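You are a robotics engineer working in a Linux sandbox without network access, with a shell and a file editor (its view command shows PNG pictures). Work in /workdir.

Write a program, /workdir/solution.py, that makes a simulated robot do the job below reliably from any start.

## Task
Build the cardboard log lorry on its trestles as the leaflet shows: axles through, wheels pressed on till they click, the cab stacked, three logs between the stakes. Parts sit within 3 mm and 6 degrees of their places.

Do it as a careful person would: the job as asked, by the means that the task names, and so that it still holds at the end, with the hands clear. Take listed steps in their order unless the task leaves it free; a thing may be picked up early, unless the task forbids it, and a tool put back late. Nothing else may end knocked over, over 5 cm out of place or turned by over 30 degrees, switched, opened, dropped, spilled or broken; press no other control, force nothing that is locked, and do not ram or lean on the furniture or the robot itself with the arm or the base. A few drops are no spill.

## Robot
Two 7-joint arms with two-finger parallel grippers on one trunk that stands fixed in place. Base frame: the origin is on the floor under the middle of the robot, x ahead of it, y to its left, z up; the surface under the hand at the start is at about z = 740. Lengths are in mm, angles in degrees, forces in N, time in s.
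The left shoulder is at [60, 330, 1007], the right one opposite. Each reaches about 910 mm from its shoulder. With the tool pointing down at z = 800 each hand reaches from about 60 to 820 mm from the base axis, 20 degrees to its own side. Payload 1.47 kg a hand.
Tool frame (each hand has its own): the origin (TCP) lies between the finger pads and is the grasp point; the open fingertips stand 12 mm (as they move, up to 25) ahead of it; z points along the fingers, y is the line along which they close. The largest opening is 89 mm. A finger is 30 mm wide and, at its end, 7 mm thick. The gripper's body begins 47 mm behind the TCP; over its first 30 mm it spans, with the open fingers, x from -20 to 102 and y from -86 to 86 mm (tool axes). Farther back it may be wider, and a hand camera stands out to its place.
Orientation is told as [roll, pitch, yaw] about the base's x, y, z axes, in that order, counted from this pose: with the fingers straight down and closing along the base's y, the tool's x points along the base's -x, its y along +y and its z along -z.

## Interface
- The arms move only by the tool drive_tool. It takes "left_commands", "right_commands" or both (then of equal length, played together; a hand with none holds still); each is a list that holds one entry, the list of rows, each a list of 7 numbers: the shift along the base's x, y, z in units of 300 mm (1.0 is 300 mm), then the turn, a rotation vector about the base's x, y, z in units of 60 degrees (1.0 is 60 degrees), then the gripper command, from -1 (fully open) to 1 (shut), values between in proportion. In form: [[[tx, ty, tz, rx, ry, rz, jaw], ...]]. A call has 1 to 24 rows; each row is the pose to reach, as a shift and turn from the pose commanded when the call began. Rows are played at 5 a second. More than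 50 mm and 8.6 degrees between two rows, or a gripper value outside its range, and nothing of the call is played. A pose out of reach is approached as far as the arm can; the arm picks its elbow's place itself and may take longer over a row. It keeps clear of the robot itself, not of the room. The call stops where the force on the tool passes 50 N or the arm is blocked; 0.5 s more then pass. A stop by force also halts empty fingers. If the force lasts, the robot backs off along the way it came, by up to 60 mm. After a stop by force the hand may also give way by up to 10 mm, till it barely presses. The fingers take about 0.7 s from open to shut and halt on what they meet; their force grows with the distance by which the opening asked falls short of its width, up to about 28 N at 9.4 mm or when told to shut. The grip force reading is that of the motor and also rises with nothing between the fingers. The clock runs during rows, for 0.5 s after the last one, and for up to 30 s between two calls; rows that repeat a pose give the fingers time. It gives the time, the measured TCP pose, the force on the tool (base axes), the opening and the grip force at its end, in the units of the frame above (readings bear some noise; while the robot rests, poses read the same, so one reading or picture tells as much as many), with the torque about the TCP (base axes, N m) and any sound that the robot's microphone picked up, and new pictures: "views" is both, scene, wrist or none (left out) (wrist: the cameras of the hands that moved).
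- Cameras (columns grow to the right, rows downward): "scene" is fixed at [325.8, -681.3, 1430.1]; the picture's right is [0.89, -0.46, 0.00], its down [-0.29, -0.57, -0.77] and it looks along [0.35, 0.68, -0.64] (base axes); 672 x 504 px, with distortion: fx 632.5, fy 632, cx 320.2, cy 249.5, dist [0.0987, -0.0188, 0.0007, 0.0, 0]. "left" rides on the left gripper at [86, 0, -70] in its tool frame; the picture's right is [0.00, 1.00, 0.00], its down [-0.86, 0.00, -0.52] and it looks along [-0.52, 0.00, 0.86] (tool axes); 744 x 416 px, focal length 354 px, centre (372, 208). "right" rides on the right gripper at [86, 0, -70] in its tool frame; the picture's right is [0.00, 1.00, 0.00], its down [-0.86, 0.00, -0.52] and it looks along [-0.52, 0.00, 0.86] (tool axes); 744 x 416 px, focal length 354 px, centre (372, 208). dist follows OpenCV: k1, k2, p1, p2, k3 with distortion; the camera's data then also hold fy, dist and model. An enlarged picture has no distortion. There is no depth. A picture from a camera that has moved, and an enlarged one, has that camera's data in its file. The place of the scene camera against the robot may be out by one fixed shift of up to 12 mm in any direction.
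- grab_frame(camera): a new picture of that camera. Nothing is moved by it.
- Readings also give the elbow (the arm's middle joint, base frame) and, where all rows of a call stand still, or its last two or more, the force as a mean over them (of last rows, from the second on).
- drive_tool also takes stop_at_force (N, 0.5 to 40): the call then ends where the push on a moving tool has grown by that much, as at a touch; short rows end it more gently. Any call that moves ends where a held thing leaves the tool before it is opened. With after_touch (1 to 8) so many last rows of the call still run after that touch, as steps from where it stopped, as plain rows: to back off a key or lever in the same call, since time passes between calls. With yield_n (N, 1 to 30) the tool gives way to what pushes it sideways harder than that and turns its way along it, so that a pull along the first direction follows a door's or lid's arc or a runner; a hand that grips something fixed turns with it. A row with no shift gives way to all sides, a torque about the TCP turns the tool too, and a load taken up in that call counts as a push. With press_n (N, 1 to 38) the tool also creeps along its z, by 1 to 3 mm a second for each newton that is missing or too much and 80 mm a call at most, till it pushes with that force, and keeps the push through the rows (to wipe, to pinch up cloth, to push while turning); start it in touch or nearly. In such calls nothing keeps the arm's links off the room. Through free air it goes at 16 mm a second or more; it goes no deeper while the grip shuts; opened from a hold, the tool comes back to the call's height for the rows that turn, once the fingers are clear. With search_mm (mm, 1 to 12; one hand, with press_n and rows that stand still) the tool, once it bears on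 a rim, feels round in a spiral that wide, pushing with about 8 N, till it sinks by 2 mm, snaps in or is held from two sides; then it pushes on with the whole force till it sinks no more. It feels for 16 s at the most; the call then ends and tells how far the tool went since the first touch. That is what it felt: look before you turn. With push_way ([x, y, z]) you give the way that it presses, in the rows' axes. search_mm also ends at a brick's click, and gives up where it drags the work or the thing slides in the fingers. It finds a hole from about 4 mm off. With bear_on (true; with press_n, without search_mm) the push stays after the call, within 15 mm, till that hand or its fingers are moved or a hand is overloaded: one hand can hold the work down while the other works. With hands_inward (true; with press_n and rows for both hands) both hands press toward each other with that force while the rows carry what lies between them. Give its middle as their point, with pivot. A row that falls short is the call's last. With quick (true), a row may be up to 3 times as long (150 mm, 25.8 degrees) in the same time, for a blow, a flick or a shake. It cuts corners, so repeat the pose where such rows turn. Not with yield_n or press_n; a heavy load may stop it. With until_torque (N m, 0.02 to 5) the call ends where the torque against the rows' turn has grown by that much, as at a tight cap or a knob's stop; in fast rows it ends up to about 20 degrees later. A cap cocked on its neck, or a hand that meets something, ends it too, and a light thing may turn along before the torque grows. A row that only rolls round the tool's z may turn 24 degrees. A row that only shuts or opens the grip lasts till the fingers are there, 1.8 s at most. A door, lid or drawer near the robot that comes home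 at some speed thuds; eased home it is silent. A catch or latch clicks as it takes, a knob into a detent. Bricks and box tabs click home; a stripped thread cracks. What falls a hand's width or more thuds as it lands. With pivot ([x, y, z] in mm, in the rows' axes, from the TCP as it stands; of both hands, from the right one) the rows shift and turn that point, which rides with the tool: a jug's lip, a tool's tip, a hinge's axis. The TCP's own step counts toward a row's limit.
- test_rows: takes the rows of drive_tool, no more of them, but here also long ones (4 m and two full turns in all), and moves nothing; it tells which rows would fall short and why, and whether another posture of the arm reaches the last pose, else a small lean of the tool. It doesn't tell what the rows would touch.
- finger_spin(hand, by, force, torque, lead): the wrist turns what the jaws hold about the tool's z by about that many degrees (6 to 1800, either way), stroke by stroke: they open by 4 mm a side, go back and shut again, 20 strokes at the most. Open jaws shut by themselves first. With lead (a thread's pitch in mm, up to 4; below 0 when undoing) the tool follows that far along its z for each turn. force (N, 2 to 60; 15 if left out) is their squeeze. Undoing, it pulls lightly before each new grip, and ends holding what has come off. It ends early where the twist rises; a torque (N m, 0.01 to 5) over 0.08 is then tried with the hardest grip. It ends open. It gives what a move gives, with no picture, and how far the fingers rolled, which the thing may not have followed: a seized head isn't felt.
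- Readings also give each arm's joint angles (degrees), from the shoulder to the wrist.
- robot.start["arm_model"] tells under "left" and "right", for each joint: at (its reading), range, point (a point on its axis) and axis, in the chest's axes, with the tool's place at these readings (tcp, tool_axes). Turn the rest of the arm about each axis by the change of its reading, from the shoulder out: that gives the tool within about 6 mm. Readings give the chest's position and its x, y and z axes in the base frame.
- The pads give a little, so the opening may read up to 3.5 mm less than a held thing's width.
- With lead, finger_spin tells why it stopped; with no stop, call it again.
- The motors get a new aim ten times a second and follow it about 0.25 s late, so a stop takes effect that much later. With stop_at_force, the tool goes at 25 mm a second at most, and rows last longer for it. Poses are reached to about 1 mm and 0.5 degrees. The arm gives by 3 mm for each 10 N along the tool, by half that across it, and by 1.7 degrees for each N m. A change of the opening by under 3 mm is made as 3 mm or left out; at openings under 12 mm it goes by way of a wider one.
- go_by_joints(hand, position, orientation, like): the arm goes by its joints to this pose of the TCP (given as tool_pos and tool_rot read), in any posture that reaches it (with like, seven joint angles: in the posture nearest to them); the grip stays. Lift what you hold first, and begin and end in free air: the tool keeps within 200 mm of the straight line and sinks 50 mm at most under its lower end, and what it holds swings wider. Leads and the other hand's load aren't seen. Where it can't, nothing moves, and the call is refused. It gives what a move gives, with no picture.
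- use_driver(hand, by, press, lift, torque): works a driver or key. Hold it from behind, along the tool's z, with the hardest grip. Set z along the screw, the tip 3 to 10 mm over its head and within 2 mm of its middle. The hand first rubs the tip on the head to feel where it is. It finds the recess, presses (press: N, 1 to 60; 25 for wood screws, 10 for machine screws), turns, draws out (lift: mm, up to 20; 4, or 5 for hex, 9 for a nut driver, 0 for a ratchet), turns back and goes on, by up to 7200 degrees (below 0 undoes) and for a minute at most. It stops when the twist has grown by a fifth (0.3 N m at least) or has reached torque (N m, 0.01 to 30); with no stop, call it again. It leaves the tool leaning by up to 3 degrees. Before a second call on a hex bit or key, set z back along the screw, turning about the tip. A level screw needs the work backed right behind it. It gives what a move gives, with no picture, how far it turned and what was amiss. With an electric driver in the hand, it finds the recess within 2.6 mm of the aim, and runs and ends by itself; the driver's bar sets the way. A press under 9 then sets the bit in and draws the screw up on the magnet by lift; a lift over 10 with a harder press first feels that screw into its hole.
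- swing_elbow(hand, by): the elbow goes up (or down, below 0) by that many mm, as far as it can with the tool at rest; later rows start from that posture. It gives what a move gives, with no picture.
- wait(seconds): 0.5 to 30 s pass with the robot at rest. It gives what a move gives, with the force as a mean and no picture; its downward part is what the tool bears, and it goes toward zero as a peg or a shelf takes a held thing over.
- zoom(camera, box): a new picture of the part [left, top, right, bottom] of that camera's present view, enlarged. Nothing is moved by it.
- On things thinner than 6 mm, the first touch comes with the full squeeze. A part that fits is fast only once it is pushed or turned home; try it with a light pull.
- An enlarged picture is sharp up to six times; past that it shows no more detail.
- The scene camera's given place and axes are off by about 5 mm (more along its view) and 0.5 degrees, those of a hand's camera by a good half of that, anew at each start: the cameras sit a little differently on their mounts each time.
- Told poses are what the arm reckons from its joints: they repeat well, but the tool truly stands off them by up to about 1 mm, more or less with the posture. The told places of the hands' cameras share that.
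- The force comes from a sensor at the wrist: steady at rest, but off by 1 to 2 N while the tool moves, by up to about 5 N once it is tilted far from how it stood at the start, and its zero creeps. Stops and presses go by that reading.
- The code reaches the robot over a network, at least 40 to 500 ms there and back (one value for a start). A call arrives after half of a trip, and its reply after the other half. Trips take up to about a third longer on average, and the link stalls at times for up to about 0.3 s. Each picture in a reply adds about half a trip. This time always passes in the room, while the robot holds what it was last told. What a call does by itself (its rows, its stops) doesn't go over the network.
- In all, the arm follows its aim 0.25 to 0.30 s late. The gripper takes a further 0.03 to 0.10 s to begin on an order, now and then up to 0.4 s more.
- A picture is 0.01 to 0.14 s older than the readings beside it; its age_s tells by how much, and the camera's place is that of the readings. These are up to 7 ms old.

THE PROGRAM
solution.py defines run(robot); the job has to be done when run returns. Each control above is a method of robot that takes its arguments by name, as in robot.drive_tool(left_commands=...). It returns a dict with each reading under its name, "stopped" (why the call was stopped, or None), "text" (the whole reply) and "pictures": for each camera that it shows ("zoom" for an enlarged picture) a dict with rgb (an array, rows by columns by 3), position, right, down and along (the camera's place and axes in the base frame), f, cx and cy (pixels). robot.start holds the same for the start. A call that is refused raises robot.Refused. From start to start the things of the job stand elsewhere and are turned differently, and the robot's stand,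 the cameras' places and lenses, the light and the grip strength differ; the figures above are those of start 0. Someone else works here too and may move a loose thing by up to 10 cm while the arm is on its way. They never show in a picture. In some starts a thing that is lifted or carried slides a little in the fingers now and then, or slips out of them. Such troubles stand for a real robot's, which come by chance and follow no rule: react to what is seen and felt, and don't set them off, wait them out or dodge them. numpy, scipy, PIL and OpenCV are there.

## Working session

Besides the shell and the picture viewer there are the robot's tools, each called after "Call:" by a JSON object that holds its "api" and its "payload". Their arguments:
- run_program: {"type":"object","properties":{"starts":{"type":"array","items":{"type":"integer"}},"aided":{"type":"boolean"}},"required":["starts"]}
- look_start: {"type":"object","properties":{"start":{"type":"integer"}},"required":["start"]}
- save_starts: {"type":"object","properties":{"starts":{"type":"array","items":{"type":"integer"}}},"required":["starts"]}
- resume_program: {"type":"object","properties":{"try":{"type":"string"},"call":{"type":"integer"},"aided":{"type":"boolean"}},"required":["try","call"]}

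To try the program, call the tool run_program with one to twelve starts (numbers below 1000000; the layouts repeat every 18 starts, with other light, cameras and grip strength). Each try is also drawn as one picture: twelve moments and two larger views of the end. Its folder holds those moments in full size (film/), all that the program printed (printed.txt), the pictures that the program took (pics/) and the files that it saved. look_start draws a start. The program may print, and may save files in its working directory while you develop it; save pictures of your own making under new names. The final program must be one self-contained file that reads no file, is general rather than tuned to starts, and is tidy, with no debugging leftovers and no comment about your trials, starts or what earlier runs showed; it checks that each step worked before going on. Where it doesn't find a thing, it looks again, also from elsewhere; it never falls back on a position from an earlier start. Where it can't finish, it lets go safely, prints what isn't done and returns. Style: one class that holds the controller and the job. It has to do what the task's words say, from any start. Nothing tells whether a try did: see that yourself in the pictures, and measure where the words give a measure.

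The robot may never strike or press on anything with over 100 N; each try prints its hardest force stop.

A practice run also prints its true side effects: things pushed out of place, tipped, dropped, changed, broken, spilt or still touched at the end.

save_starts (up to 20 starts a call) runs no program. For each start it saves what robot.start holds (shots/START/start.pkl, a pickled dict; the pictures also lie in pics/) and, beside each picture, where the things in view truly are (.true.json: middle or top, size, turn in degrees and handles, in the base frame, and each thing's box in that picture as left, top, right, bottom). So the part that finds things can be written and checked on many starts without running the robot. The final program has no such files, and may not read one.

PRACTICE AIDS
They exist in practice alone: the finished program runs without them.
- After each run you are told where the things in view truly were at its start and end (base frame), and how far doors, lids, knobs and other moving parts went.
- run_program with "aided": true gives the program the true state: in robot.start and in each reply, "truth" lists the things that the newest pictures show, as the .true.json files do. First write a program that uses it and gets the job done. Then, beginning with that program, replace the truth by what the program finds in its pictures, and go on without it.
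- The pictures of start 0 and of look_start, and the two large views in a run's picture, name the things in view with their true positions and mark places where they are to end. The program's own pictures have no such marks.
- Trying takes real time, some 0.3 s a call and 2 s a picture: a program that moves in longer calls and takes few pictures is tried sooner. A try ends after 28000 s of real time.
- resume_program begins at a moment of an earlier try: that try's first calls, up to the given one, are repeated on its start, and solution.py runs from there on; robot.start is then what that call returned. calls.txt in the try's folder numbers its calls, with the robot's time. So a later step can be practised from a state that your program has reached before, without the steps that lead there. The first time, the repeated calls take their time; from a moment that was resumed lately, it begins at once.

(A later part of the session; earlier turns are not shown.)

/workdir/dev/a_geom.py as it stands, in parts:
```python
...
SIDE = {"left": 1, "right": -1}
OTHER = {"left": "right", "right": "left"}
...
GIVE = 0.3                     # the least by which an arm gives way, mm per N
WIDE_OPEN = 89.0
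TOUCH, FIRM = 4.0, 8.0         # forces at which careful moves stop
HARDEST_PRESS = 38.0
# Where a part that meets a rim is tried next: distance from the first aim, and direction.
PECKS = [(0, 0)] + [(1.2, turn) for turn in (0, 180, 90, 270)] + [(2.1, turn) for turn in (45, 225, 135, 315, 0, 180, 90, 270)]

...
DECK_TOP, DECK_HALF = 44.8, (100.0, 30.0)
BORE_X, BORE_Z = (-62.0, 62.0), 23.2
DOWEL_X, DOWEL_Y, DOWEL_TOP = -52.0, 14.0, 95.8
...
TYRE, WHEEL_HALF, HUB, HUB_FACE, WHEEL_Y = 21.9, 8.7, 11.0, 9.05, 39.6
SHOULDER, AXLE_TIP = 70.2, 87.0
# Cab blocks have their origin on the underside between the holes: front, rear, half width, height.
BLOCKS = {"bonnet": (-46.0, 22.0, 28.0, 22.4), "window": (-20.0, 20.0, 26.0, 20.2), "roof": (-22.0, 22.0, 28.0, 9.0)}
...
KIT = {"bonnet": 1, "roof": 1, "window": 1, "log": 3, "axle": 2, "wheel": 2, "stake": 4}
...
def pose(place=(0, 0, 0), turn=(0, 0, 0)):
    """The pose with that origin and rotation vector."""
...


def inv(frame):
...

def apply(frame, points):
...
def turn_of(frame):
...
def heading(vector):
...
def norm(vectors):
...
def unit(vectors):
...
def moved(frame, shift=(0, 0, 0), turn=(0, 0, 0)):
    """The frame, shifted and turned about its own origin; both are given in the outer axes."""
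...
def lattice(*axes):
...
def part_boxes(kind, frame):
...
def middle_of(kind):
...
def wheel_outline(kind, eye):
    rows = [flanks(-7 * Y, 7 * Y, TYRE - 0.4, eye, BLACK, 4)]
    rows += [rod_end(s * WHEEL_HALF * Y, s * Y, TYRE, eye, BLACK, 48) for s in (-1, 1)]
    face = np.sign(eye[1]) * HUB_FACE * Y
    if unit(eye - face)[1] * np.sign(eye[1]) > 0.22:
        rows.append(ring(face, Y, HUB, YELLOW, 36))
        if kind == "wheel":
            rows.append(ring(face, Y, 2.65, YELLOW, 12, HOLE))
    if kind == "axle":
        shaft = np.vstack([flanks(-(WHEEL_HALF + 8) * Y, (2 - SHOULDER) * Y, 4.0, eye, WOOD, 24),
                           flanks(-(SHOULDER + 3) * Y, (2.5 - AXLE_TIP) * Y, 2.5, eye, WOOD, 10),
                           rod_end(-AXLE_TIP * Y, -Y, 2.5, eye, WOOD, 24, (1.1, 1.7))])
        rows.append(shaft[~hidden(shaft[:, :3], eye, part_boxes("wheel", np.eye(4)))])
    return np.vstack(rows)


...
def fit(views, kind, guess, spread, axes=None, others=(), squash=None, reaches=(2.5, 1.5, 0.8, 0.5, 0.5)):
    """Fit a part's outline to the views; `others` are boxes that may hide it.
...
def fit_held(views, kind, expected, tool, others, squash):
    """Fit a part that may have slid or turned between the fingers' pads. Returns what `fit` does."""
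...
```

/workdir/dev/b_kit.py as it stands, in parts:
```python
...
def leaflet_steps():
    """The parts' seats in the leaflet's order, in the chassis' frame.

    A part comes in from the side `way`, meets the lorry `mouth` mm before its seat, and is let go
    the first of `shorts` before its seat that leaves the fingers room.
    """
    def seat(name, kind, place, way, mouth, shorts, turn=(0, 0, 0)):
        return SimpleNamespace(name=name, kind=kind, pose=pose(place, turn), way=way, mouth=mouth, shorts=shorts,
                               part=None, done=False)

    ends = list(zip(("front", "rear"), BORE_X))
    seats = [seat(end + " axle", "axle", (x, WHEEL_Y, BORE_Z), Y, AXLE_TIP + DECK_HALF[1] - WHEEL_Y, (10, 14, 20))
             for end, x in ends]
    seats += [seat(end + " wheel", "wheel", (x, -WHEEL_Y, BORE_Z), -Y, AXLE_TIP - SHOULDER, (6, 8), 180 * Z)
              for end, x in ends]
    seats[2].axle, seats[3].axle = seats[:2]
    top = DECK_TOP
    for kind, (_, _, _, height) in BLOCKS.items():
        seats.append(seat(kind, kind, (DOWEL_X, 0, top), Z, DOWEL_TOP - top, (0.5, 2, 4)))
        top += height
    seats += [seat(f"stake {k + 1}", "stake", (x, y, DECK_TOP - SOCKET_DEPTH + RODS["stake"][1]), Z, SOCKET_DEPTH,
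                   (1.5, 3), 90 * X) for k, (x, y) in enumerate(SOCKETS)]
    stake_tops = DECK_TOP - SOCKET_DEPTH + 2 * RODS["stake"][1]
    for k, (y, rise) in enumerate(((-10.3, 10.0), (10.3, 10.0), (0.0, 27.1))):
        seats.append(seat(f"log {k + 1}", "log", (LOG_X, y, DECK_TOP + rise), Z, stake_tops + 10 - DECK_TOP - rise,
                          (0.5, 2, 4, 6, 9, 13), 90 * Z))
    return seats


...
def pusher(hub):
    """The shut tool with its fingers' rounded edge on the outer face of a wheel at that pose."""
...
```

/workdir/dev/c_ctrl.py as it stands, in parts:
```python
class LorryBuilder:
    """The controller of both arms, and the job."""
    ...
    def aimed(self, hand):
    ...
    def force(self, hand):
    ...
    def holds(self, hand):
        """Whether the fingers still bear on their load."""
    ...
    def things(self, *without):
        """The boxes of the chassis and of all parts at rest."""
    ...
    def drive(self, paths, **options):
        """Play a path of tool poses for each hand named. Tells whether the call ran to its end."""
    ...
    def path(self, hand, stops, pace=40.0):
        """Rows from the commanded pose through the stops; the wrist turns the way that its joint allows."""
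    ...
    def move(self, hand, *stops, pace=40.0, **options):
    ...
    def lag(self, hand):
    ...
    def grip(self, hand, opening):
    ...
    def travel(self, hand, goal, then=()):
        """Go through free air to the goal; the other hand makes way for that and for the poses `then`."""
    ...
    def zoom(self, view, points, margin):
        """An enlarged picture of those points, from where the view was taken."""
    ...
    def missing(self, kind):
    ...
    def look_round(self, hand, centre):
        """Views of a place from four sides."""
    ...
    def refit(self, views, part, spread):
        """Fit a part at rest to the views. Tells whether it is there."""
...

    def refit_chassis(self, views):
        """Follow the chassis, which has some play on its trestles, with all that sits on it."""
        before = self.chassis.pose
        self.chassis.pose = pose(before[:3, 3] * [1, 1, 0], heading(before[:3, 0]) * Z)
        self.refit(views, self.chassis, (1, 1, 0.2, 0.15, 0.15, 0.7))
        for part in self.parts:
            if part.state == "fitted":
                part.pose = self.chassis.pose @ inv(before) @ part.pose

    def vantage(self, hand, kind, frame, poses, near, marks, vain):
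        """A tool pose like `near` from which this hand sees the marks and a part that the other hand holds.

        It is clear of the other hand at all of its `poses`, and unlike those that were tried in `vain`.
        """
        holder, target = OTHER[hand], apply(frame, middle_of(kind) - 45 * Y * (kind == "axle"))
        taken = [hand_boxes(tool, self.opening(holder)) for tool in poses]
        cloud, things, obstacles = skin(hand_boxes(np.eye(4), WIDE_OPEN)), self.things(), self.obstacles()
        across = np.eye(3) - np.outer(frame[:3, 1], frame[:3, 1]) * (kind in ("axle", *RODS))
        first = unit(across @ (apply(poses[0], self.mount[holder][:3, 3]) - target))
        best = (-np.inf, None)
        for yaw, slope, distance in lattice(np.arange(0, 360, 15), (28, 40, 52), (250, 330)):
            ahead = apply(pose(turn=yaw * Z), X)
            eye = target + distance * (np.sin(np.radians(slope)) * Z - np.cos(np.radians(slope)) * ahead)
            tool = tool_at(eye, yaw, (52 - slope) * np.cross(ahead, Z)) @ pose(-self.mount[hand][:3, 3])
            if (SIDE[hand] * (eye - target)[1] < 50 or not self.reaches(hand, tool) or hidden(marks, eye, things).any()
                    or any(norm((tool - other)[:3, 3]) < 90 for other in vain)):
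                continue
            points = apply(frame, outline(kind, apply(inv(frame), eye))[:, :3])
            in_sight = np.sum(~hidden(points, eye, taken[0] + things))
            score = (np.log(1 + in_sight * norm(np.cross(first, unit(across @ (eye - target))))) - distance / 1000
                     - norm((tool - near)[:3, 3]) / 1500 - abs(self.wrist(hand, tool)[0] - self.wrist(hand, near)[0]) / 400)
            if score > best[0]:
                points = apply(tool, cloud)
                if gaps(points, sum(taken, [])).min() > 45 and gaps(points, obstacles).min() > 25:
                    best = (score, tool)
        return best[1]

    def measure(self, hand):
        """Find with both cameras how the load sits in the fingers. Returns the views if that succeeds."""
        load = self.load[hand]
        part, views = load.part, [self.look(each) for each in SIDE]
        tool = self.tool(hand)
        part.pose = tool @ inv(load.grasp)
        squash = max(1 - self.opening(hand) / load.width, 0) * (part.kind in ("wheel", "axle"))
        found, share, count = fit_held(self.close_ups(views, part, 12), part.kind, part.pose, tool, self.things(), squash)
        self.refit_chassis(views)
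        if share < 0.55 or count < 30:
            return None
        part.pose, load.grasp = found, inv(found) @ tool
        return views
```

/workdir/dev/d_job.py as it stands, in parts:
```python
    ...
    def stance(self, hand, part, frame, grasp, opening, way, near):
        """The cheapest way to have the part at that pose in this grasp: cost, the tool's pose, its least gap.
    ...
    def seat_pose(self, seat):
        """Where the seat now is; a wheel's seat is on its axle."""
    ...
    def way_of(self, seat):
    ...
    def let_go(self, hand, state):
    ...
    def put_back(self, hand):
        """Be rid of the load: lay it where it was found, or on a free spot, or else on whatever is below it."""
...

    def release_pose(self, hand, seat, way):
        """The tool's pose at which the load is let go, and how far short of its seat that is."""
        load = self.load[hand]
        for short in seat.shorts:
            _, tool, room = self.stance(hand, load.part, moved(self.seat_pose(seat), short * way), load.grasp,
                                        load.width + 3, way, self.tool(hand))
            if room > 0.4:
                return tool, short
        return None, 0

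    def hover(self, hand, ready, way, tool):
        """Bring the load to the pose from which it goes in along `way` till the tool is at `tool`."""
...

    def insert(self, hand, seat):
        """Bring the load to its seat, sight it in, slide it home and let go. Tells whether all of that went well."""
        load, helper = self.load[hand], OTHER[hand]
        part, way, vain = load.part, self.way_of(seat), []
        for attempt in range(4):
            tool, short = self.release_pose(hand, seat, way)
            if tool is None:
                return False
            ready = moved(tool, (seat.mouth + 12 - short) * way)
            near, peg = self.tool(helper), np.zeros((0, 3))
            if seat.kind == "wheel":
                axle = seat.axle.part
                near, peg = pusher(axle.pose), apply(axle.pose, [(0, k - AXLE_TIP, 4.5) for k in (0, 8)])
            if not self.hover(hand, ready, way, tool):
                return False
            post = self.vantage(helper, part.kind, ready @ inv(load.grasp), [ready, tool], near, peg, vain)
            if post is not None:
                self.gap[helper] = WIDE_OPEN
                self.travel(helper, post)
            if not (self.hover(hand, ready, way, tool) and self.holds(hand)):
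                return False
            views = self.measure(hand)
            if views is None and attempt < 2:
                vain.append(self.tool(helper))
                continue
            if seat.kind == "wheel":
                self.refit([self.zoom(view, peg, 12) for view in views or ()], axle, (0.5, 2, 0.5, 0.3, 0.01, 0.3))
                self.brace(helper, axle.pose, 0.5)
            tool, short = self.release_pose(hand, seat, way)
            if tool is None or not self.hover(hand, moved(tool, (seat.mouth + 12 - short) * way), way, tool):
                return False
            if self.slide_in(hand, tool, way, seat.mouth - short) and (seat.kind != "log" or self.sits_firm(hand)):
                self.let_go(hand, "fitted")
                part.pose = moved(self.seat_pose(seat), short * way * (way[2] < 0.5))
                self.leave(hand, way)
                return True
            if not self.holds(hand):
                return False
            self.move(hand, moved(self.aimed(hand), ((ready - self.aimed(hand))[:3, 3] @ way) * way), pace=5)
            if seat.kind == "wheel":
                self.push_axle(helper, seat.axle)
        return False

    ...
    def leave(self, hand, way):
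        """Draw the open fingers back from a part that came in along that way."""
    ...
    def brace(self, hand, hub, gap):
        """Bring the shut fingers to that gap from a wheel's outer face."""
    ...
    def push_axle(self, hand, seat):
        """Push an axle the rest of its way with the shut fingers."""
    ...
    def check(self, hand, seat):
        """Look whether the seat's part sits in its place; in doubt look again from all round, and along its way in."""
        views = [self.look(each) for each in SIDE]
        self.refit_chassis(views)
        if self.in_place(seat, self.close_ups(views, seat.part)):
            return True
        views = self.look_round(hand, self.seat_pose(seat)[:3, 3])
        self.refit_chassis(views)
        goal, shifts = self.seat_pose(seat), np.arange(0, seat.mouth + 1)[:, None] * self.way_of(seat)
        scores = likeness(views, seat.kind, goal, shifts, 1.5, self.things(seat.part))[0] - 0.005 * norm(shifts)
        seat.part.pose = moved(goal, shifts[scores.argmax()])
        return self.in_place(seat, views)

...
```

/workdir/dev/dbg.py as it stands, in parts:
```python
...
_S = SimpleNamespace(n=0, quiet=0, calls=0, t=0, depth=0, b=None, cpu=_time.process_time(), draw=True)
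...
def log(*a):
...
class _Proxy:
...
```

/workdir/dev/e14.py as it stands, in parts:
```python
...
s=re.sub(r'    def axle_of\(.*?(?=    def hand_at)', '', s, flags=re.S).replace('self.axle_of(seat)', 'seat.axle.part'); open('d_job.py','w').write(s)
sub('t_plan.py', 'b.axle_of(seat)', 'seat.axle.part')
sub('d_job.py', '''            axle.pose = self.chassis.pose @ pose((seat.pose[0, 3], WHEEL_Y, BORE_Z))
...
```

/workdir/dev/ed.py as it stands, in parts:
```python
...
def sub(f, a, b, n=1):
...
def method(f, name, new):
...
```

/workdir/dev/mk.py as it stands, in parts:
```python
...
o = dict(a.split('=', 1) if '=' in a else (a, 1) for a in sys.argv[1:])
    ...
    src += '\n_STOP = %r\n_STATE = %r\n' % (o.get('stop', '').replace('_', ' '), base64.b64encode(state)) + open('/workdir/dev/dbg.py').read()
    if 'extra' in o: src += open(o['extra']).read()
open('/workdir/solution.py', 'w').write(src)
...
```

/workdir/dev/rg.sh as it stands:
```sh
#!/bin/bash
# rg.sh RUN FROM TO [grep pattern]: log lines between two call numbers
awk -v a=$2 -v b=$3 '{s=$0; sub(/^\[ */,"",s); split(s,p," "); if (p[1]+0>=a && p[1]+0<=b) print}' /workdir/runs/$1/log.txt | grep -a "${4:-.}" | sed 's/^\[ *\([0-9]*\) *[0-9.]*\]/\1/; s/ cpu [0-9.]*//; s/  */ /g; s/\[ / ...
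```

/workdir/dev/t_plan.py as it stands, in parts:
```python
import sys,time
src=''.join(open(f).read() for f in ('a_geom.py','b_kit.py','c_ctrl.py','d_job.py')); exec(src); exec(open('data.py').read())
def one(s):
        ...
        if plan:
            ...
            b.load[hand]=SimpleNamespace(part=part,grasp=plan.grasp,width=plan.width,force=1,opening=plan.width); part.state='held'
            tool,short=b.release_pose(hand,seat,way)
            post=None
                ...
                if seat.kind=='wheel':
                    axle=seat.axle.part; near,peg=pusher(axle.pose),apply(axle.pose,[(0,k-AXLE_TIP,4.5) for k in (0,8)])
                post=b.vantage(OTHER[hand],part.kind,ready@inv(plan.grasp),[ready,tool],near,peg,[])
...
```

View /workdir/dev/m.jpg

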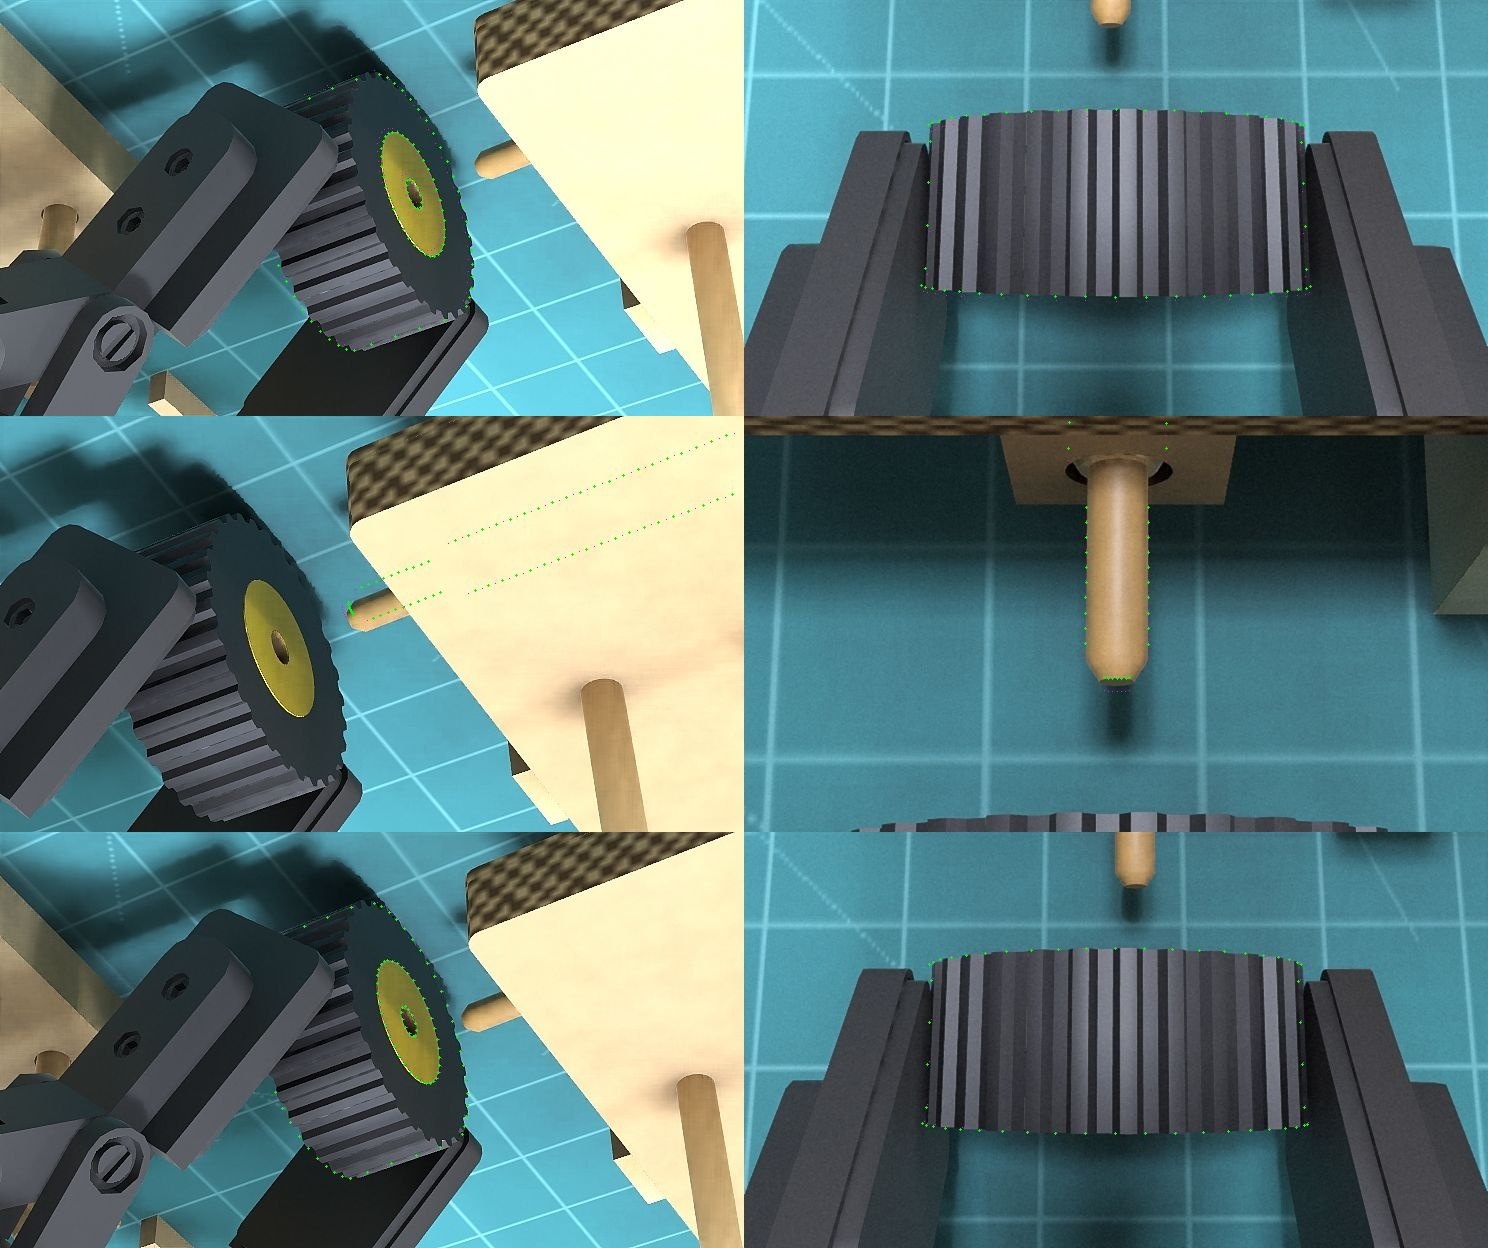

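```bash
cd /workdir/dev && grep -ah -B1 "brace left.* 0.50" ../runs/01[6-9]_*/log.txt ../runs/022_*/log.txt | grep -a "axle at" | sed 's/.*axle at//; s/[][]/ /g' | awk '{printf "z %.2f tilt %.2f tip %.2f q %s n %s\n",$3,$9,$3-87*$9/57.3,$13,$15}' | sort -k6 -n | awk '$10>0' | tr '\n' ';' ; echo; ls ../runs/022_start19/pics | head -50 | tr '\n' ' '; cat ../runs/022_start19/pics/$(ls ../runs/022_start19/pics | grep left.json | head -3 | tail -1); cat t_wheel.py | head -30
```

```text
z 22.88 tilt 0.11 tip 22.71 q 0.78 n 31;z 23.02 tilt 0.11 tip 22.85 q 0.85 n 33;z 22.97 tilt 0.04 tip 22.91 q 0.77 n 33;z 23.03 tilt 0.02 tip 23.00 q 0.84 n 36;z 23.14 tilt 0.01 tip 23.12 q 0.76 n 31;z 23.15 tilt 0.02 tip 23.12 q 0.24 n 13;z 23.18 tilt 0.01 tip 23.16 q 0.27 n 15;z 23.18 tilt -0.00 tip 23.18 q 0.33 n 17;z 23.20 tilt 0.00 tip 23.20 q 0.02 n 1;z 23.23 tilt -0.02 tip 23.26 q 0.32 n 16;z 23.24 tilt -0.02 tip 23.27 q 0.20 n 11;z 23.21 tilt -0.06 tip 23.30 q 0.73 n 30;z 23.39 tilt -0.14 tip 23.60 q 0.90 n 35;z 23.44 tilt -0.14 tip 23.65 q 0.74 n 31;z 23.47 tilt -0.12 tip 23.65 q 0.93 n 40;z 23.52 tilt -0.17 tip 23.78 q 0.85 n 33;z 23.50 tilt -0.20 tip 23.80 q 0.80 n 33;z 23.53 tilt -0.21 tip 23.85 q 1.00 n 41;z 23.57 tilt -0.22 tip 23.90 q 0.92 n 34;z 23.57 tilt -0.28 tip 24.00 q 0.83 n 34;z 23.65 tilt -0.24 tip 24.01 q 0.91 n 39;z 23.76 tilt -0.23 tip 24.11 q 1.00 n 43;z 23.73 tilt -0.27 tip 24.14 q 1.00 n 42;z 23.69 tilt -0.31 tip 24.16 q 1.00 n 50;z 23.73 tilt -0.29 tip 24.17 q 0.86 n 37;z 23.76 tilt -0.28 tip 24.19 q 0.85 n 39;z 23.75 tilt -0.30 tip 24.21 q 1.00 n 42;z 23.76 tilt -0.31 tip 24.23 q 0.91 n 43;z 23.72 tilt -0.34 tip 24.24 q 1.00 n 50;z 23.81 tilt -0.34 tip 24.33 q 0.88 n 38;z 23.83 tilt -0.39 tip 24.42 q 0.83 n 35;z 23.86 tilt -0.37 tip 24.42 q 1.00 n 38;z 23.86 tilt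 -0.41 tip 24.48 q 0.84 n 36;z 23.86 tilt -0.41 tip 24.48 q 0.95 n 39;z 23.91 tilt -0.39 tip 24.50 q 0.98 n 40;z 23.98 tilt -0.34 tip 24.50 q 0.98 n 43;z 23.93 tilt -0.38 tip 24.51 q 0.95 n 41;z 23.89 tilt -0.43 tip 24.54 q 1.00 n 42;z 23.92 tilt -0.41 tip 24.54 q 0.88 n 37;z 24.00 tilt -0.36 tip 24.55 q 0.91 n 40;z 24.04 tilt -0.39 tip 24.63 q 0.93 n 41;z 24.04 tilt -0.50 tip 24.80 q 0.89 n 40;
000_left.json 000_left.png 000_right.json 000_right.png 000_scene.json 000_scene.png 005_left.json 005_left.png 007_left.json 007_left.png 010_left.json 010_left.png 012_left.json 012_left.png 017_right.json 017_right.png 020_right.json 020_right.png 022_right.json 022_right.png 025_right.json 025_right.png 028_right.json 028_right.png 029_zoom.json 029_zoom.png 043_left.json 043_left.png 044_zoom.json 044_zoom.png 054_left.json 054_left.png 055_right.json 055_right.png 056_zoom.json 056_zoom.png 072_left.json 072_left.png 073_right.json 073_right.png 074_zoom.json 074_zoom.png 075_zoom.json 075_zoom.png 077_left.json 077_left.png 078_zoom.json 078_zoom.png 090_left.json 090_left.png {"position": [403.9, -27.6, 1004.0], "right": [-0.9087, 0.4174, 0.0047], "down": [0.36, 0.7778, 0.5152], "along": [0.2114, 0.4699, -0.8571], "f": 353.8, "cx": 372.0, "cy": 208.0, "age_s": 0.117}import pickle,glob,sys,numpy as np
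np.set_printoptions(precision=2,suppress=True,linewidth=200)
exec(open('a_geom.py').read()); exec(open('b_kit.py').read())
D=[]
for f in sorted(glob.glob('../runs/019*/held*.pkl')):
    d=pickle.load(open(f,'rb'))
    if d[1]=='wheel':
        for v in d[0]: v.rgb=v.rgb.astype(np.float32)
        D.append((f[8:],)+d)
P=dict(rim=21.3,flank=21.5,hw=9.0,face=9.35,hub=11.0,hole=2.65)
def wheel_outline(kind, eye):
    rows=[flanks(-7*Y,7*Y,P['flank'],eye,BLACK,6)]
    rows+=[rod_end(s*P['hw']*Y,s*Y,P['rim'],eye,BLACK,72) for s in(-1,1)]
    face=np.sign(eye[1])*P['face']*Y
    if unit(eye-face)[1]*np.sign(eye[1])>0.2:
        rows.append(ring(face,Y,P['hub'],YELLOW,36)); rows.append(ring(face,Y,P['hole'],YELLOW,12,HOLE))
    return np.vstack(rows)
def total():
    t=0
    for name,vs,kind,exp,tool,oth,sq,out in D:
        r=fit(vs,kind,exp,(1,.5,1,1,2,1),tool,oth,None,(2,1.2,.7,.5,.4,.3)); t+=r[2]
    return t
if __name__=='__main__':
    best=total(); print(len(D),best)
    for it in range(2):
        for k in ('hw','face','rim','flank','hub','hole'):
            v0=P[k]; res=[]
            for d in (-.9,-.6,-.3,0,.3,.6): P[k]=v0+d; res.append((total(),v0+d))
            P[k]=max(res)[1]; print(k,[(round(b,2),a) for a,b in res])
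    for name,vs,kind,exp,tool,oth,sq,out in D:
```

```bash
cd /workdir/dev && grep -ah "chassis at" ../runs/022_start{19,26,27,30,35}/log.txt | sed 's/.* q //' | sort -n | head -12 | tr '\n' ';'; echo; cat > e15.py <<'EOF'
from ed import *
sub('a_geom.py', 'BORE_X, BORE_Z = (-62.0, 62.0), 23.2', 'BORE_X, BORE_Z = (-62.0, 62.0), 23.75')
sub('a_geom.py', 'SHOULDER, AXLE_TIP = 70.2, 87.0\n', 'SHOULDER, AXLE_TIP, AXLE_SAG = 70.2, 87.0, 0.95          # its own wheel tips an axle in the bore by that angle\n')
sub('a_geom.py', 'np.sign(eye[1]) > 0.22:', 'np.sign(eye[1]) > 0.1:')
sub('c_ctrl.py', 'lattice(np.arange(0, 360, 15), (28, 40, 52), (250, 330))', 'lattice(np.arange(0, 360, 10), (28, 40, 52), (250, 330))')
method('c_ctrl.py', 'refit_chassis', '''
    def refit_chassis(self, views):
        """Follow the chassis, which can slide across its trestles, with all that sits on it. Tells whether it was seen."""
        before, best = self.chassis.pose, (None, 0.5)
        for across in (0, -5, 5, -10, 10):
            guess = pose(before[:3, 3] * [1, 1, 0] + across * Y, heading(before[:3, 0]) * Z)
            found, share, count = fit(views, "chassis", guess, (1, 2, 0.2, 0.15, 0.15, 1), others=self.things(self.chassis),
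                                      reaches=(4, 3, 2, 1.2, 0.7, 0.5))
            if share > best[1] and count > 40:
                best = (found, share)
            if best[1] > 0.72:
                break
        if best[0] is None:
            return False
        for part in [self.chassis] + self.parts:
            if part.state == "fitted":
                part.pose = best[0] @ inv(before) @ part.pose
        return True
''')
sub('c_ctrl.py', '''        self.refit_chassis(views)
        if share < 0.55 or count < 30:
''', '''        if not self.refit_chassis(views) or share < 0.55 or count < 30:
''')
sub('d_job.py', '''        views = self.look_round(hand, self.seat_pose(seat)[:3, 3])
        self.refit_chassis(views)
''', '''        views = self.look_round(hand, self.seat_pose(seat)[:3, 3])
        if not self.refit_chassis(views):
            raise RuntimeError("the chassis no longer sits on its trestles")
''')
method('d_job.py', 'insert', '''
    def insert(self, hand, seat):
        """Bring the load to its seat, sight it in, slide it home and let go. Tells whether all of that went well."""
        load, helper = self.load[hand], OTHER[hand]
        part, way, vain = load.part, self.way_of(seat), []
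        for _ in range(4):
            near, peg = self.tool(helper), np.zeros((0, 3))
            if seat.kind == "wheel":
                axle = seat.axle.part
                axle.pose = self.seat_pose(seat.axle) @ pose(-WHEEL_Y * Y, -AXLE_SAG * X) @ pose(WHEEL_Y * Y)
                near, peg = pusher(axle.pose), apply(axle.pose, [(0, k - AXLE_TIP, 3.5) for k in (0, 8)])
            tool, ready = self.way_in(hand, seat)
            if tool is None or not self.hover(hand, ready, way, tool):
                return False
            post = self.vantage(helper, part.kind, ready @ inv(load.grasp), [ready, tool], near, peg, vain)
            if post is not None:
                self.gap[helper] = WIDE_OPEN
                self.travel(helper, post)
            if not (self.hover(hand, ready, way, tool) and self.holds(hand)):
                return False
            views = self.measure(hand)
            if views is None:
                vain.append(self.tool(helper))
                continue
            if seat.kind == "wheel":
                self.refit([self.zoom(view, peg, 12) for view in views], axle, (0.4, 2, 0.3, 0.2, 0.01, 0.3))
                self.brace(helper, axle.pose, 0.5)
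            tool, ready = self.way_in(hand, seat)
            if tool is None or not self.hover(hand, ready, way, tool):
                return False
            entered = self.slide_in(hand, tool, way, norm((ready - tool)[:3, 3]) - HOVER, seat.lead)
            if entered and (seat.kind != "log" or self.sits_firm(hand, tool)):
                self.let_go(hand, "fitted")
                short = (part.pose - self.seat_pose(seat))[:3, 3] @ way
                part.pose = moved(self.seat_pose(seat), short * way * (way[2] < 0.5))
                self.leave(hand, way)
                return True
            if not self.holds(hand):
                return False
            self.move(hand, moved(self.aimed(hand), ((ready - self.aimed(hand))[:3, 3] @ way) * way), pace=5)
            if seat.kind == "wheel":
                self.push_axle(helper, seat.axle)
        return False
''')
method('d_job.py', 'release_pose', '''
    def way_in(self, hand, seat):
        """The tool's pose at which the load is let go, and the one from which it starts in."""
        load, way = self.load[hand], self.way_of(seat)
        for short in seat.shorts:
            _, tool, room = self.stance(hand, load.part, moved(self.seat_pose(seat), short * way), load.grasp,
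                                        load.width + 3, way, self.tool(hand))
            if room > 0.4:
                return tool, moved(tool, (seat.mouth + HOVER - short) * way)
        return None, None
''')
sub('a_geom.py', 'HARDEST_PRESS = 38.0\n', 'HARDEST_PRESS = 38.0\nHOVER = 12.0                   # how far before the lorry a part is sighted in\n')
method('d_job.py', 'sits_firm', '''
    def sits_firm(self, hand, tool):
        """Look whether the load has come down with the tool to that pose, sitting in the fingers as it was last seen."""
        load = self.load[hand]
        expected = self.tool(hand) @ inv(load.grasp)
        if (self.tool(hand) - tool)[2, 3] > 3 or not self.holds(hand) or self.measure(hand) is None:
            return False
        return norm(np.cross(Z, (load.part.pose - expected)[:3, 3])) < 1.5
''')
method('d_job.py', 'slide_in', '''
    def slide_in(self, hand, tool, way, depth, lead):
        """Steer the load up to the mouth, `depth` before the tool's last pose, and slide it in as far as it goes lightly.

        Tells whether it got in by `lead` at least; within that stretch, a part that meets a rim is tried a little aside.
        """
        lags = []
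        for before in (9, 6, 3):
            aim = moved(tool, np.mean(lags or [self.lag(hand)], axis=0))
            if not self.move(hand, moved(aim, (depth + before) * way), pace=5, stop_at_force=TOUCH):
                return False
            lags.append(self.lag(hand))
        rest, start = self.force(hand), depth + 3
        for distance, turn in PECKS:
            aside = distance * apply(pose(turn=turn * way), unit(np.cross(X, way)))
            aim = moved(tool, np.mean(lags[-3:], axis=0) + np.maximum(aside, (-9, -9, -1)))     # a tyre just clears the mat
            going = self.move(hand, moved(aim, start * way), moved(aim, max(depth - lead, 0) * way), pace=1.5, stop_at_force=FIRM)
            if going and (self.force(hand) - rest) @ way < 1.2:
                self.move(hand, aim, pace=4, stop_at_force=FIRM)
                return self.holds(hand)
            start = (self.tool(hand) - tool)[:3, 3] @ way + 5
            self.move(hand, moved(aim, start * way), pace=4)
            lags = lags * going + [self.lag(hand) + GIVE * (self.force(hand) - rest)]          # a stop resets the aim
            if not self.holds(hand):
                break
        return False
''')
sub('b_kit.py', '''    A part comes in from the side `way`, meets the lorry `mouth` mm before its seat, and is let go
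    the first of `shorts` before its seat that leaves the fingers room.
''', '''    A part comes in from the side `way`, meets the lorry `mouth` mm before its seat, is past all rims `lead` mm
    farther on, and is let go the first of `shorts` before its seat that leaves the fingers room.
''')
sub('b_kit.py', '''                               part=None, done=False)''', '''                               lead=5 + (AXLE_TIP - SHOULDER) * (kind == "axle"), part=None, done=False)''')
sub('t_plan.py', "tool,short=b.release_pose(hand,seat,way)", "tool,ready=b.way_in(hand,seat); short=0 if tool is None else round(seat.mouth+12-norm((ready-tool)[:3,3]),1)")
sub('t_plan.py', "k-AXLE_TIP,4.5", "k-AXLE_TIP,3.5")
EOF
python e15.py && cat > t_held.py <<'EOF'
import pickle,glob,sys,numpy as np
np.set_printoptions(precision=2,suppress=True,linewidth=200)
exec(open('a_geom.py').read()); exec(open('b_kit.py').read())
for f in sorted(glob.glob('../runs/%s*/held*.pkl'%sys.argv[1])):
    vs,kind,exp,tool,oth,sq,out=pickle.load(open(f,'rb'))
    if kind!=sys.argv[2]: continue
    for v in vs: v.rgb=v.rgb.astype(np.float32)
    r=fit_held(vs,kind,exp,tool,oth,sq); d=tool[:3,:3].T
    print(f[8:-4],'old %.1f q%.2f'%((d@turn_of(out[0]@inv(exp)))[1],out[1]),'new',d@(r[0]-exp)[:3,3],'%.1f q%.2f n%d'%((d@turn_of(r[0]@inv(exp)))[1],r[1],r[2]))
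EOF
python t_held.py 022 wheel
```

```text
0.49 n 188;0.57 n 315;0.64 n 109;0.64 n 287;0.65 n 121;0.67 n 117;0.70 n 123;0.70 n 125;0.70 n 142;0.71 n 125;0.71 n 132;0.72 n 116;
022_start19/held013 old 0.9 q0.74 new [ 1.49 -0.07 -0.37] 0.9 q0.74 n101
022_start19/held016 old -0.4 q0.72 new [-0.09 -0.16 -0.25] -0.4 q0.72 n98
022_start19/held020 old 1.0 q0.75 new [ 1.4  -0.08 -0.86] 1.0 q0.75 n102
022_start26/held013 old -0.6 q0.64 new [ 1.69  0.16 -0.32] -0.6 q0.64 n87
022_start26/held017 old 1.6 q0.59 new [0.86 0.09 0.7 ] 1.6 q0.59 n82
022_start27/held013 old -0.5 q0.68 new [0.57 0.09 0.36] -0.9 q0.68 n94
022_start27/held017 old -1.1 q0.63 new [ 0.18 -0.14  0.21] 0.4 q0.70 n94
022_start30/held013 old -0.6 q0.73 new [-0.23  0.28  0.1 ] -0.6 q0.73 n96
022_start30/held017 old 0.7 q0.57 new [1.12 0.3  0.89] 0.7 q0.57 n78
022_start32/held012 old -3.8 q0.58 new [ 0.34 -0.14  0.43] 0.7 q0.73 n97
022_start32/held015 old -0.8 q0.53 new [-1.31  0.    1.38] -0.5 q0.41 n54
022_start32/held017 old -0.3 q0.51 new [-6.61  0.02  6.81] -2.4 q0.52 n45
022_start32/held020 old -0.2 q0.52 new [-2.87  0.    3.04] -1.1 q0.44 n59
022_start32/held024 old -2.8 q0.54 new [ 0.17 -0.13  1.43] 0.8 q0.64 n86
022_start32/held026 old -1.3 q0.60 new [-0.39  0.19  1.31] -0.4 q0.47 n63
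022_start32/held029 old 0.2 q0.62 new [0.27 0.02 0.58] 1.8 q0.50 n66
022_start32/held032 old 1.6 q0.55 new [0.58 0.24 0.4 ] 2.0 q0.50 n66
022_start32/held036 old -0.4 q0.66 new [ 1.33 -0.04 -0.69] 2.8 q0.47 n64
022_start32/held039 old 1.1 q0.56 new [ 0.3  -0.03  0.84] 2.5 q0.42 n57
022_start32/held047 old -6.9 q0.54 new [ 1.14  0.04 -0.83] 1.5 q0.68 n91
022_start32/held049 old -6.5 q0.57 new [-2.74  0.07  0.73] -5.8 q0.53 n43
022_start35/held017 old 0.7 q0.80 new [ 0.72 -0.12 -0.39] 0.7 q0.80 n109
022_start35/held021 old 0.2 q0.64 new [ 0.72 -0.15 -0.12] 0.3 q0.74 n99
```

```bash
cd /workdir/dev && for k in stake log bonnet window roof; do echo -n "$k: "; grep -ah "held $k" ../runs/022_start{19,26,27,30,35}/log.txt ../runs/019_start{21,28,34}/log.txt | sed 's/.* q //; s/ n /\//; s/ [0-9.]*s$//' | sort -n | head -12 | tr '\n' ' '; echo; done; grep -a "chassis at.* q 0.\(49\|57\|64\|65\)" ../runs/022_start{19,26,27,30,35}/log.txt | cut -c9-150
```

```text
stake: 0.69/46 0.71/62 0.75/68 0.76/62 0.76/68 0.77/47 0.77/63 0.78/63 0.78/70 0.79/68 0.80/73 0.81/66 
log: 0.63/62 0.66/61 0.67/62 0.73/71 0.73/72 0.74/78 0.74/87 0.76/84 0.79/76 0.80/59 0.80/88 0.82/79 
bonnet: 0.63/171 0.64/180 0.66/185 0.68/182 0.68/207 0.71/166 0.82/228 0.91/211 
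window: 0.70/158 0.76/147 0.79/151 0.81/156 0.81/185 0.85/169 0.89/158 0.91/162 
roof: 0.71/147 0.76/179 0.78/172 0.79/136 0.79/161 0.82/141 0.85/171 0.98/173 
022_start19/log.txt:[ 251  390.2]     fit#25 chassis at [24.85  0.42 -0.07] d [ 0.3   0.85 -0.07] r [-0.1   0.03 -0.28] q 0.57 n 315
022_start19/log.txt:[ 430  584.4]       fit#62 chassis at [25.13  0.15 -0.08] d [-0.04  0.06 -0.08] r [ 0.03 -0.05 -0.  ] q 0.64 n 109
022_start26/log.txt:[ 376  629.9]   fit#60 chassis at [24.8   0.12  0.02] d [0.02 0.14 0.02] r [ 0.04 -0.06 -0.09] q 0.65 n 121
022_start27/log.txt:[ 213  345.7]     fit#27 chassis at [25.17 -0.01 -0.17] d [ 0.17 -0.08 -0.17] r [-0.2  -0.02  0.03] q 0.64 n 287
022_start35/log.txt:[ 205  345.8]     fit#26 chassis at [25.26 -0.23 -0.  ] d [-0.04  0.08 -0.  ] r [-0.01 -0.07 -0.2 ] q 0.49 n 188
```

```bash
cd /workdir/runs && python -c "
import cv2,numpy as np
ims=[cv2.imread(f) for f in ('022_start19/f025_chassis.jpg','022_start35/f026_chassis.jpg')]
cv2.imwrite('/workdir/dev/m.jpg',np.vstack(ims))" && echo ok; cd ../dev;  W=150 ./rg.sh 022_start19 243 262 "fit\|measure\|check\|offset\|locate"
```

```text
ok
247 measure right
251 fit#24 held bonnet at [-27.49 -0.43 107.76] d [-0.34 -0.05 0.54] r [0.18 0.02 -0.17] q 0.63 n 171 1.4s
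251 fit#25 chassis at [24.85 0.42 -0.07] d [0.3 0.85 -0.07] r [-0.1 0.03 -0.28] q 0.57 n 315
251 = measure list2
256 let_go right fitted
258 check right bonnet
260 fit#26 chassis at [25.17 0.31 -0.09] d [0.33 -0.11 -0.09] r [-0.05 -0.1 0.06] q 0.90 n 398
262 fit#27 bonnet at [-27.1 0.39 44.79] d [-0.19 -0.02 0.17] r [0.62 0.3 -0.11] q 0.69 n 174
262 offset bonnet [-0.19 -0.02 0.17] 0.26 mm 0.7 deg
262 = check True
```

View /workdir/dev/m.jpg

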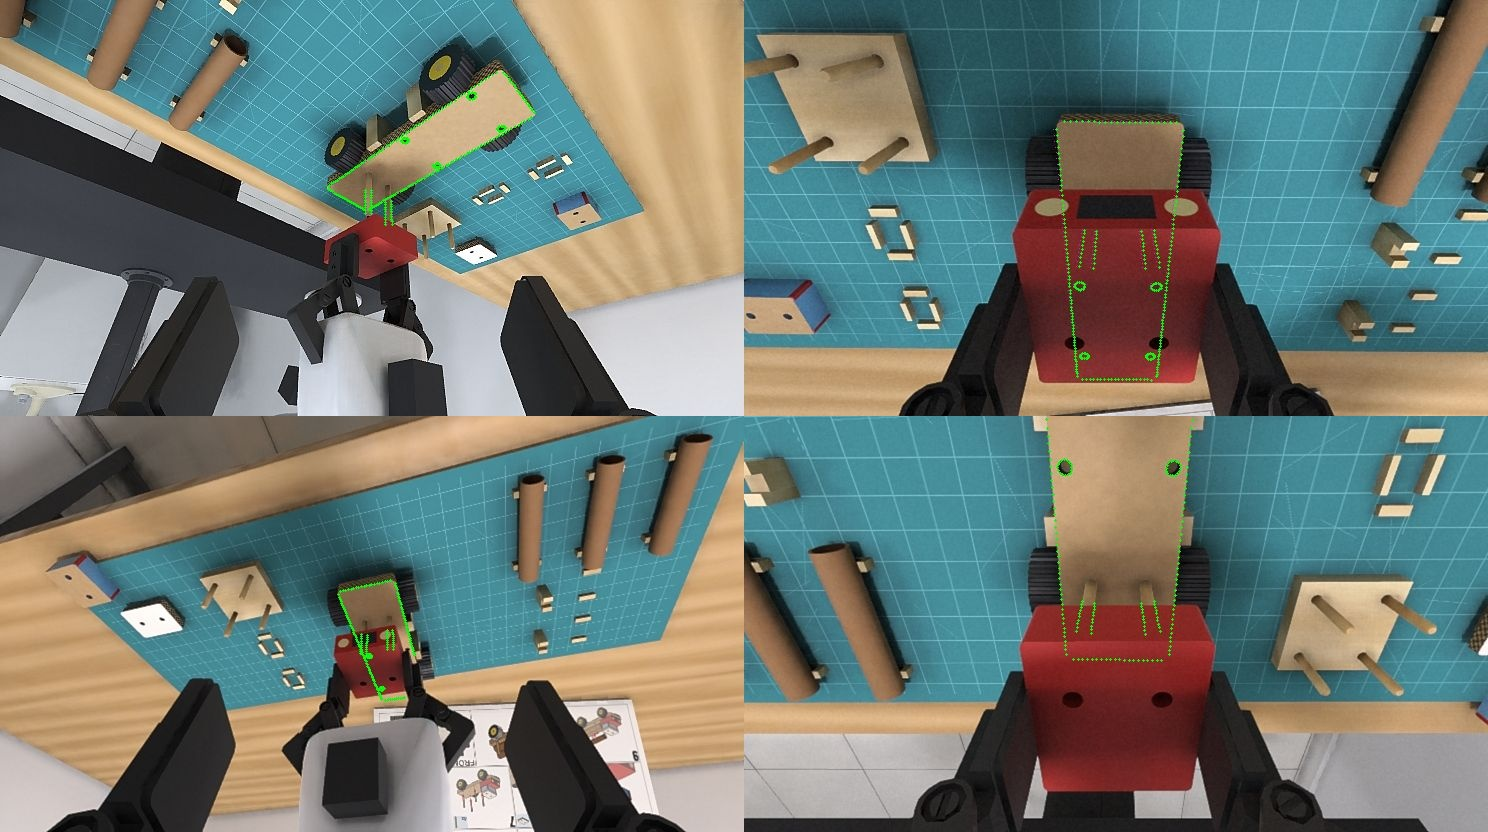

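```bash
cd /workdir/dev && cat > e16.py <<'EOF'
from ed import *
sub('c_ctrl.py', '''        before, best = self.chassis.pose, (None, 0.5)
''', '''        before, best = self.chassis.pose, (None, 0.5)
        others = [solid for part in self.parts for solid in part_boxes(part.kind, part.pose)]
''')
sub('c_ctrl.py', '''(1, 2, 0.2, 0.15, 0.15, 1), others=self.things(self.chassis),
''', '''(1, 2, 0.2, 0.15, 0.15, 1), others=others,
''')
sub('c_ctrl.py', '''        if not self.refit_chassis(views) or share < 0.55 or count < 30:
            return None
        part.pose, load.grasp = found, inv(found) @ tool
        return views''', '''        if share < 0.5 or count * (share - 0.3) < 15:
            return None
        part.pose, load.grasp = found, inv(found) @ tool
        return views if self.refit_chassis(views) else None''')
EOF
python e16.py && cat > x_drop.py <<'EOF'

import random as _random
_D = SimpleNamespace(armed=None, done=set(), truth={}, n=0, seat=None)
_insert0 = LorryBuilder.insert
def _ins(self, hand, seat):
    if seat.name not in _D.done and any(k in seat.name for k in _DROP):
        _D.done.add(seat.name); _D.armed = hand
    return _insert0(self, hand, seat)
LorryBuilder.insert = _ins
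_move0 = LorryBuilder.move
def _mv(self, hand, *stops, pace=40.0, **o):
    if _D.armed == hand and self.load[hand]:
        _D.armed = None
        rows = self.path(hand, stops, 12)
        rng = _random.Random(int(_S.t * 10))
        k = min(max(1, int(len(rows) * rng.uniform(*_RANGE))), len(rows))
        for j in range(0, k, 24): self.drive({hand: rows[j:min(j + 24, k)]})
        gap = self.gap[hand]
        log('DROP', self.load[hand].part.kind, (self.tool(hand) @ inv(self.load[hand].grasp))[:3, 3], k, len(rows))
        self.gap[hand] = self.load[hand].width + 8
        self.drive({hand: [rows[min(k, len(rows) - 1)], rows[min(k + 1, len(rows) - 1)], rows[min(k + 2, len(rows) - 1)]]})
        self.grip(hand, gap)
    return _move0(self, hand, *stops, pace=pace, **o)
LorryBuilder.move = _mv
_getattr0 = _Proxy.__getattr__
def _ga(self, name):
    f = _getattr0(self, name)
    if name != 'grab_frame': return f
    def g(**k):
        r = f(**k)
        tr = r.get('truth') or []
        if isinstance(tr, dict): tr = [t for v in tr.values() for t in (v['things'] if isinstance(v, dict) else v)]
        for t in tr:
            if isinstance(t, dict) and 'centre' in t: _D.truth[(t['name'], tuple(t['centre']))] = t
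        return r
    return g
_Proxy.__getattr__ = _ga
_look_round0 = LorryBuilder.look_round
def _lr(self, *a):
    _D.truth = {}
    return _look_round0(self, *a)
LorryBuilder.look_round = _lr
_stock0 = LorryBuilder.take_stock
def _stock(self, views):
    miss = [k for k in KIT if self.missing(k)]
    if self.chassis is not None and miss:
        _D.n += 1
        W = self.world[views[0].hand]
        names = {'bonnet': 'bonnet', 'window block': 'window', 'cab roof': 'roof', 'log': 'log', 'wheel axle': 'axle', 'wheel': 'wheel', 'stake': 'stake'}
        truth = [(names[t['name']], apply(inv(W), t['centre']), t['yaw'], t.get('tilt')) for t in _D.truth.values() if t['name'] in names]
        new = [t for t in truth if t[0] in miss and not any(p.kind == t[0] and norm(apply(p.pose, middle_of(p.kind) - 39 * Y * (p.kind == 'axle')) - t[1]) < 7 for p in self.parts)]
        log('TRUE', miss, [(k, p.round().tolist(), y, ti) for k, p, y, ti in new])
        vs = [SimpleNamespace(**{**v.__dict__, 'rgb': v.rgb.astype(np.uint8)}) for v in views]
        _pickle.dump((vs, miss, new, self.chassis, self.parts, self.holders, self.world), open(f'stock{_D.n:02d}.pkl', 'wb'))
    return _stock0(self, views)
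LorryBuilder.take_stock = _stock
_inst0 = LorryBuilder.install
def _inst2(self, seat):
    try:
        if seat.kind == 'wheel' and seat.axle.part is None: return
        return _inst0(self, seat)
    except RuntimeError as e:
        if str(e) == 'stop': raise
        log('FAILED', e)
        for hand in SIDE:
            if self.load[hand]: self.put_back(hand)
        if self.missing(seat.kind): KIT[seat.kind] -= 1
LorryBuilder.install = _inst2
EOF
python - <<'EOF'
import re
s=open('/workdir/dev/mk.py').read()
s=s.replace("    if 'extra' in o:", "    if 'drop' in o: src += '\\n_DROP = %r\\n_RANGE = %s\\n' % (o['drop'].split(','), o.get('range', '0.05, 0.6')) + open('/workdir/dev/x_drop.py').read()\n    if 'extra' in o:")
open('/workdir/dev/mk.py','w').write(s)
EOF
python mk.py stop=bonnet
```

```text
1760 lines
```

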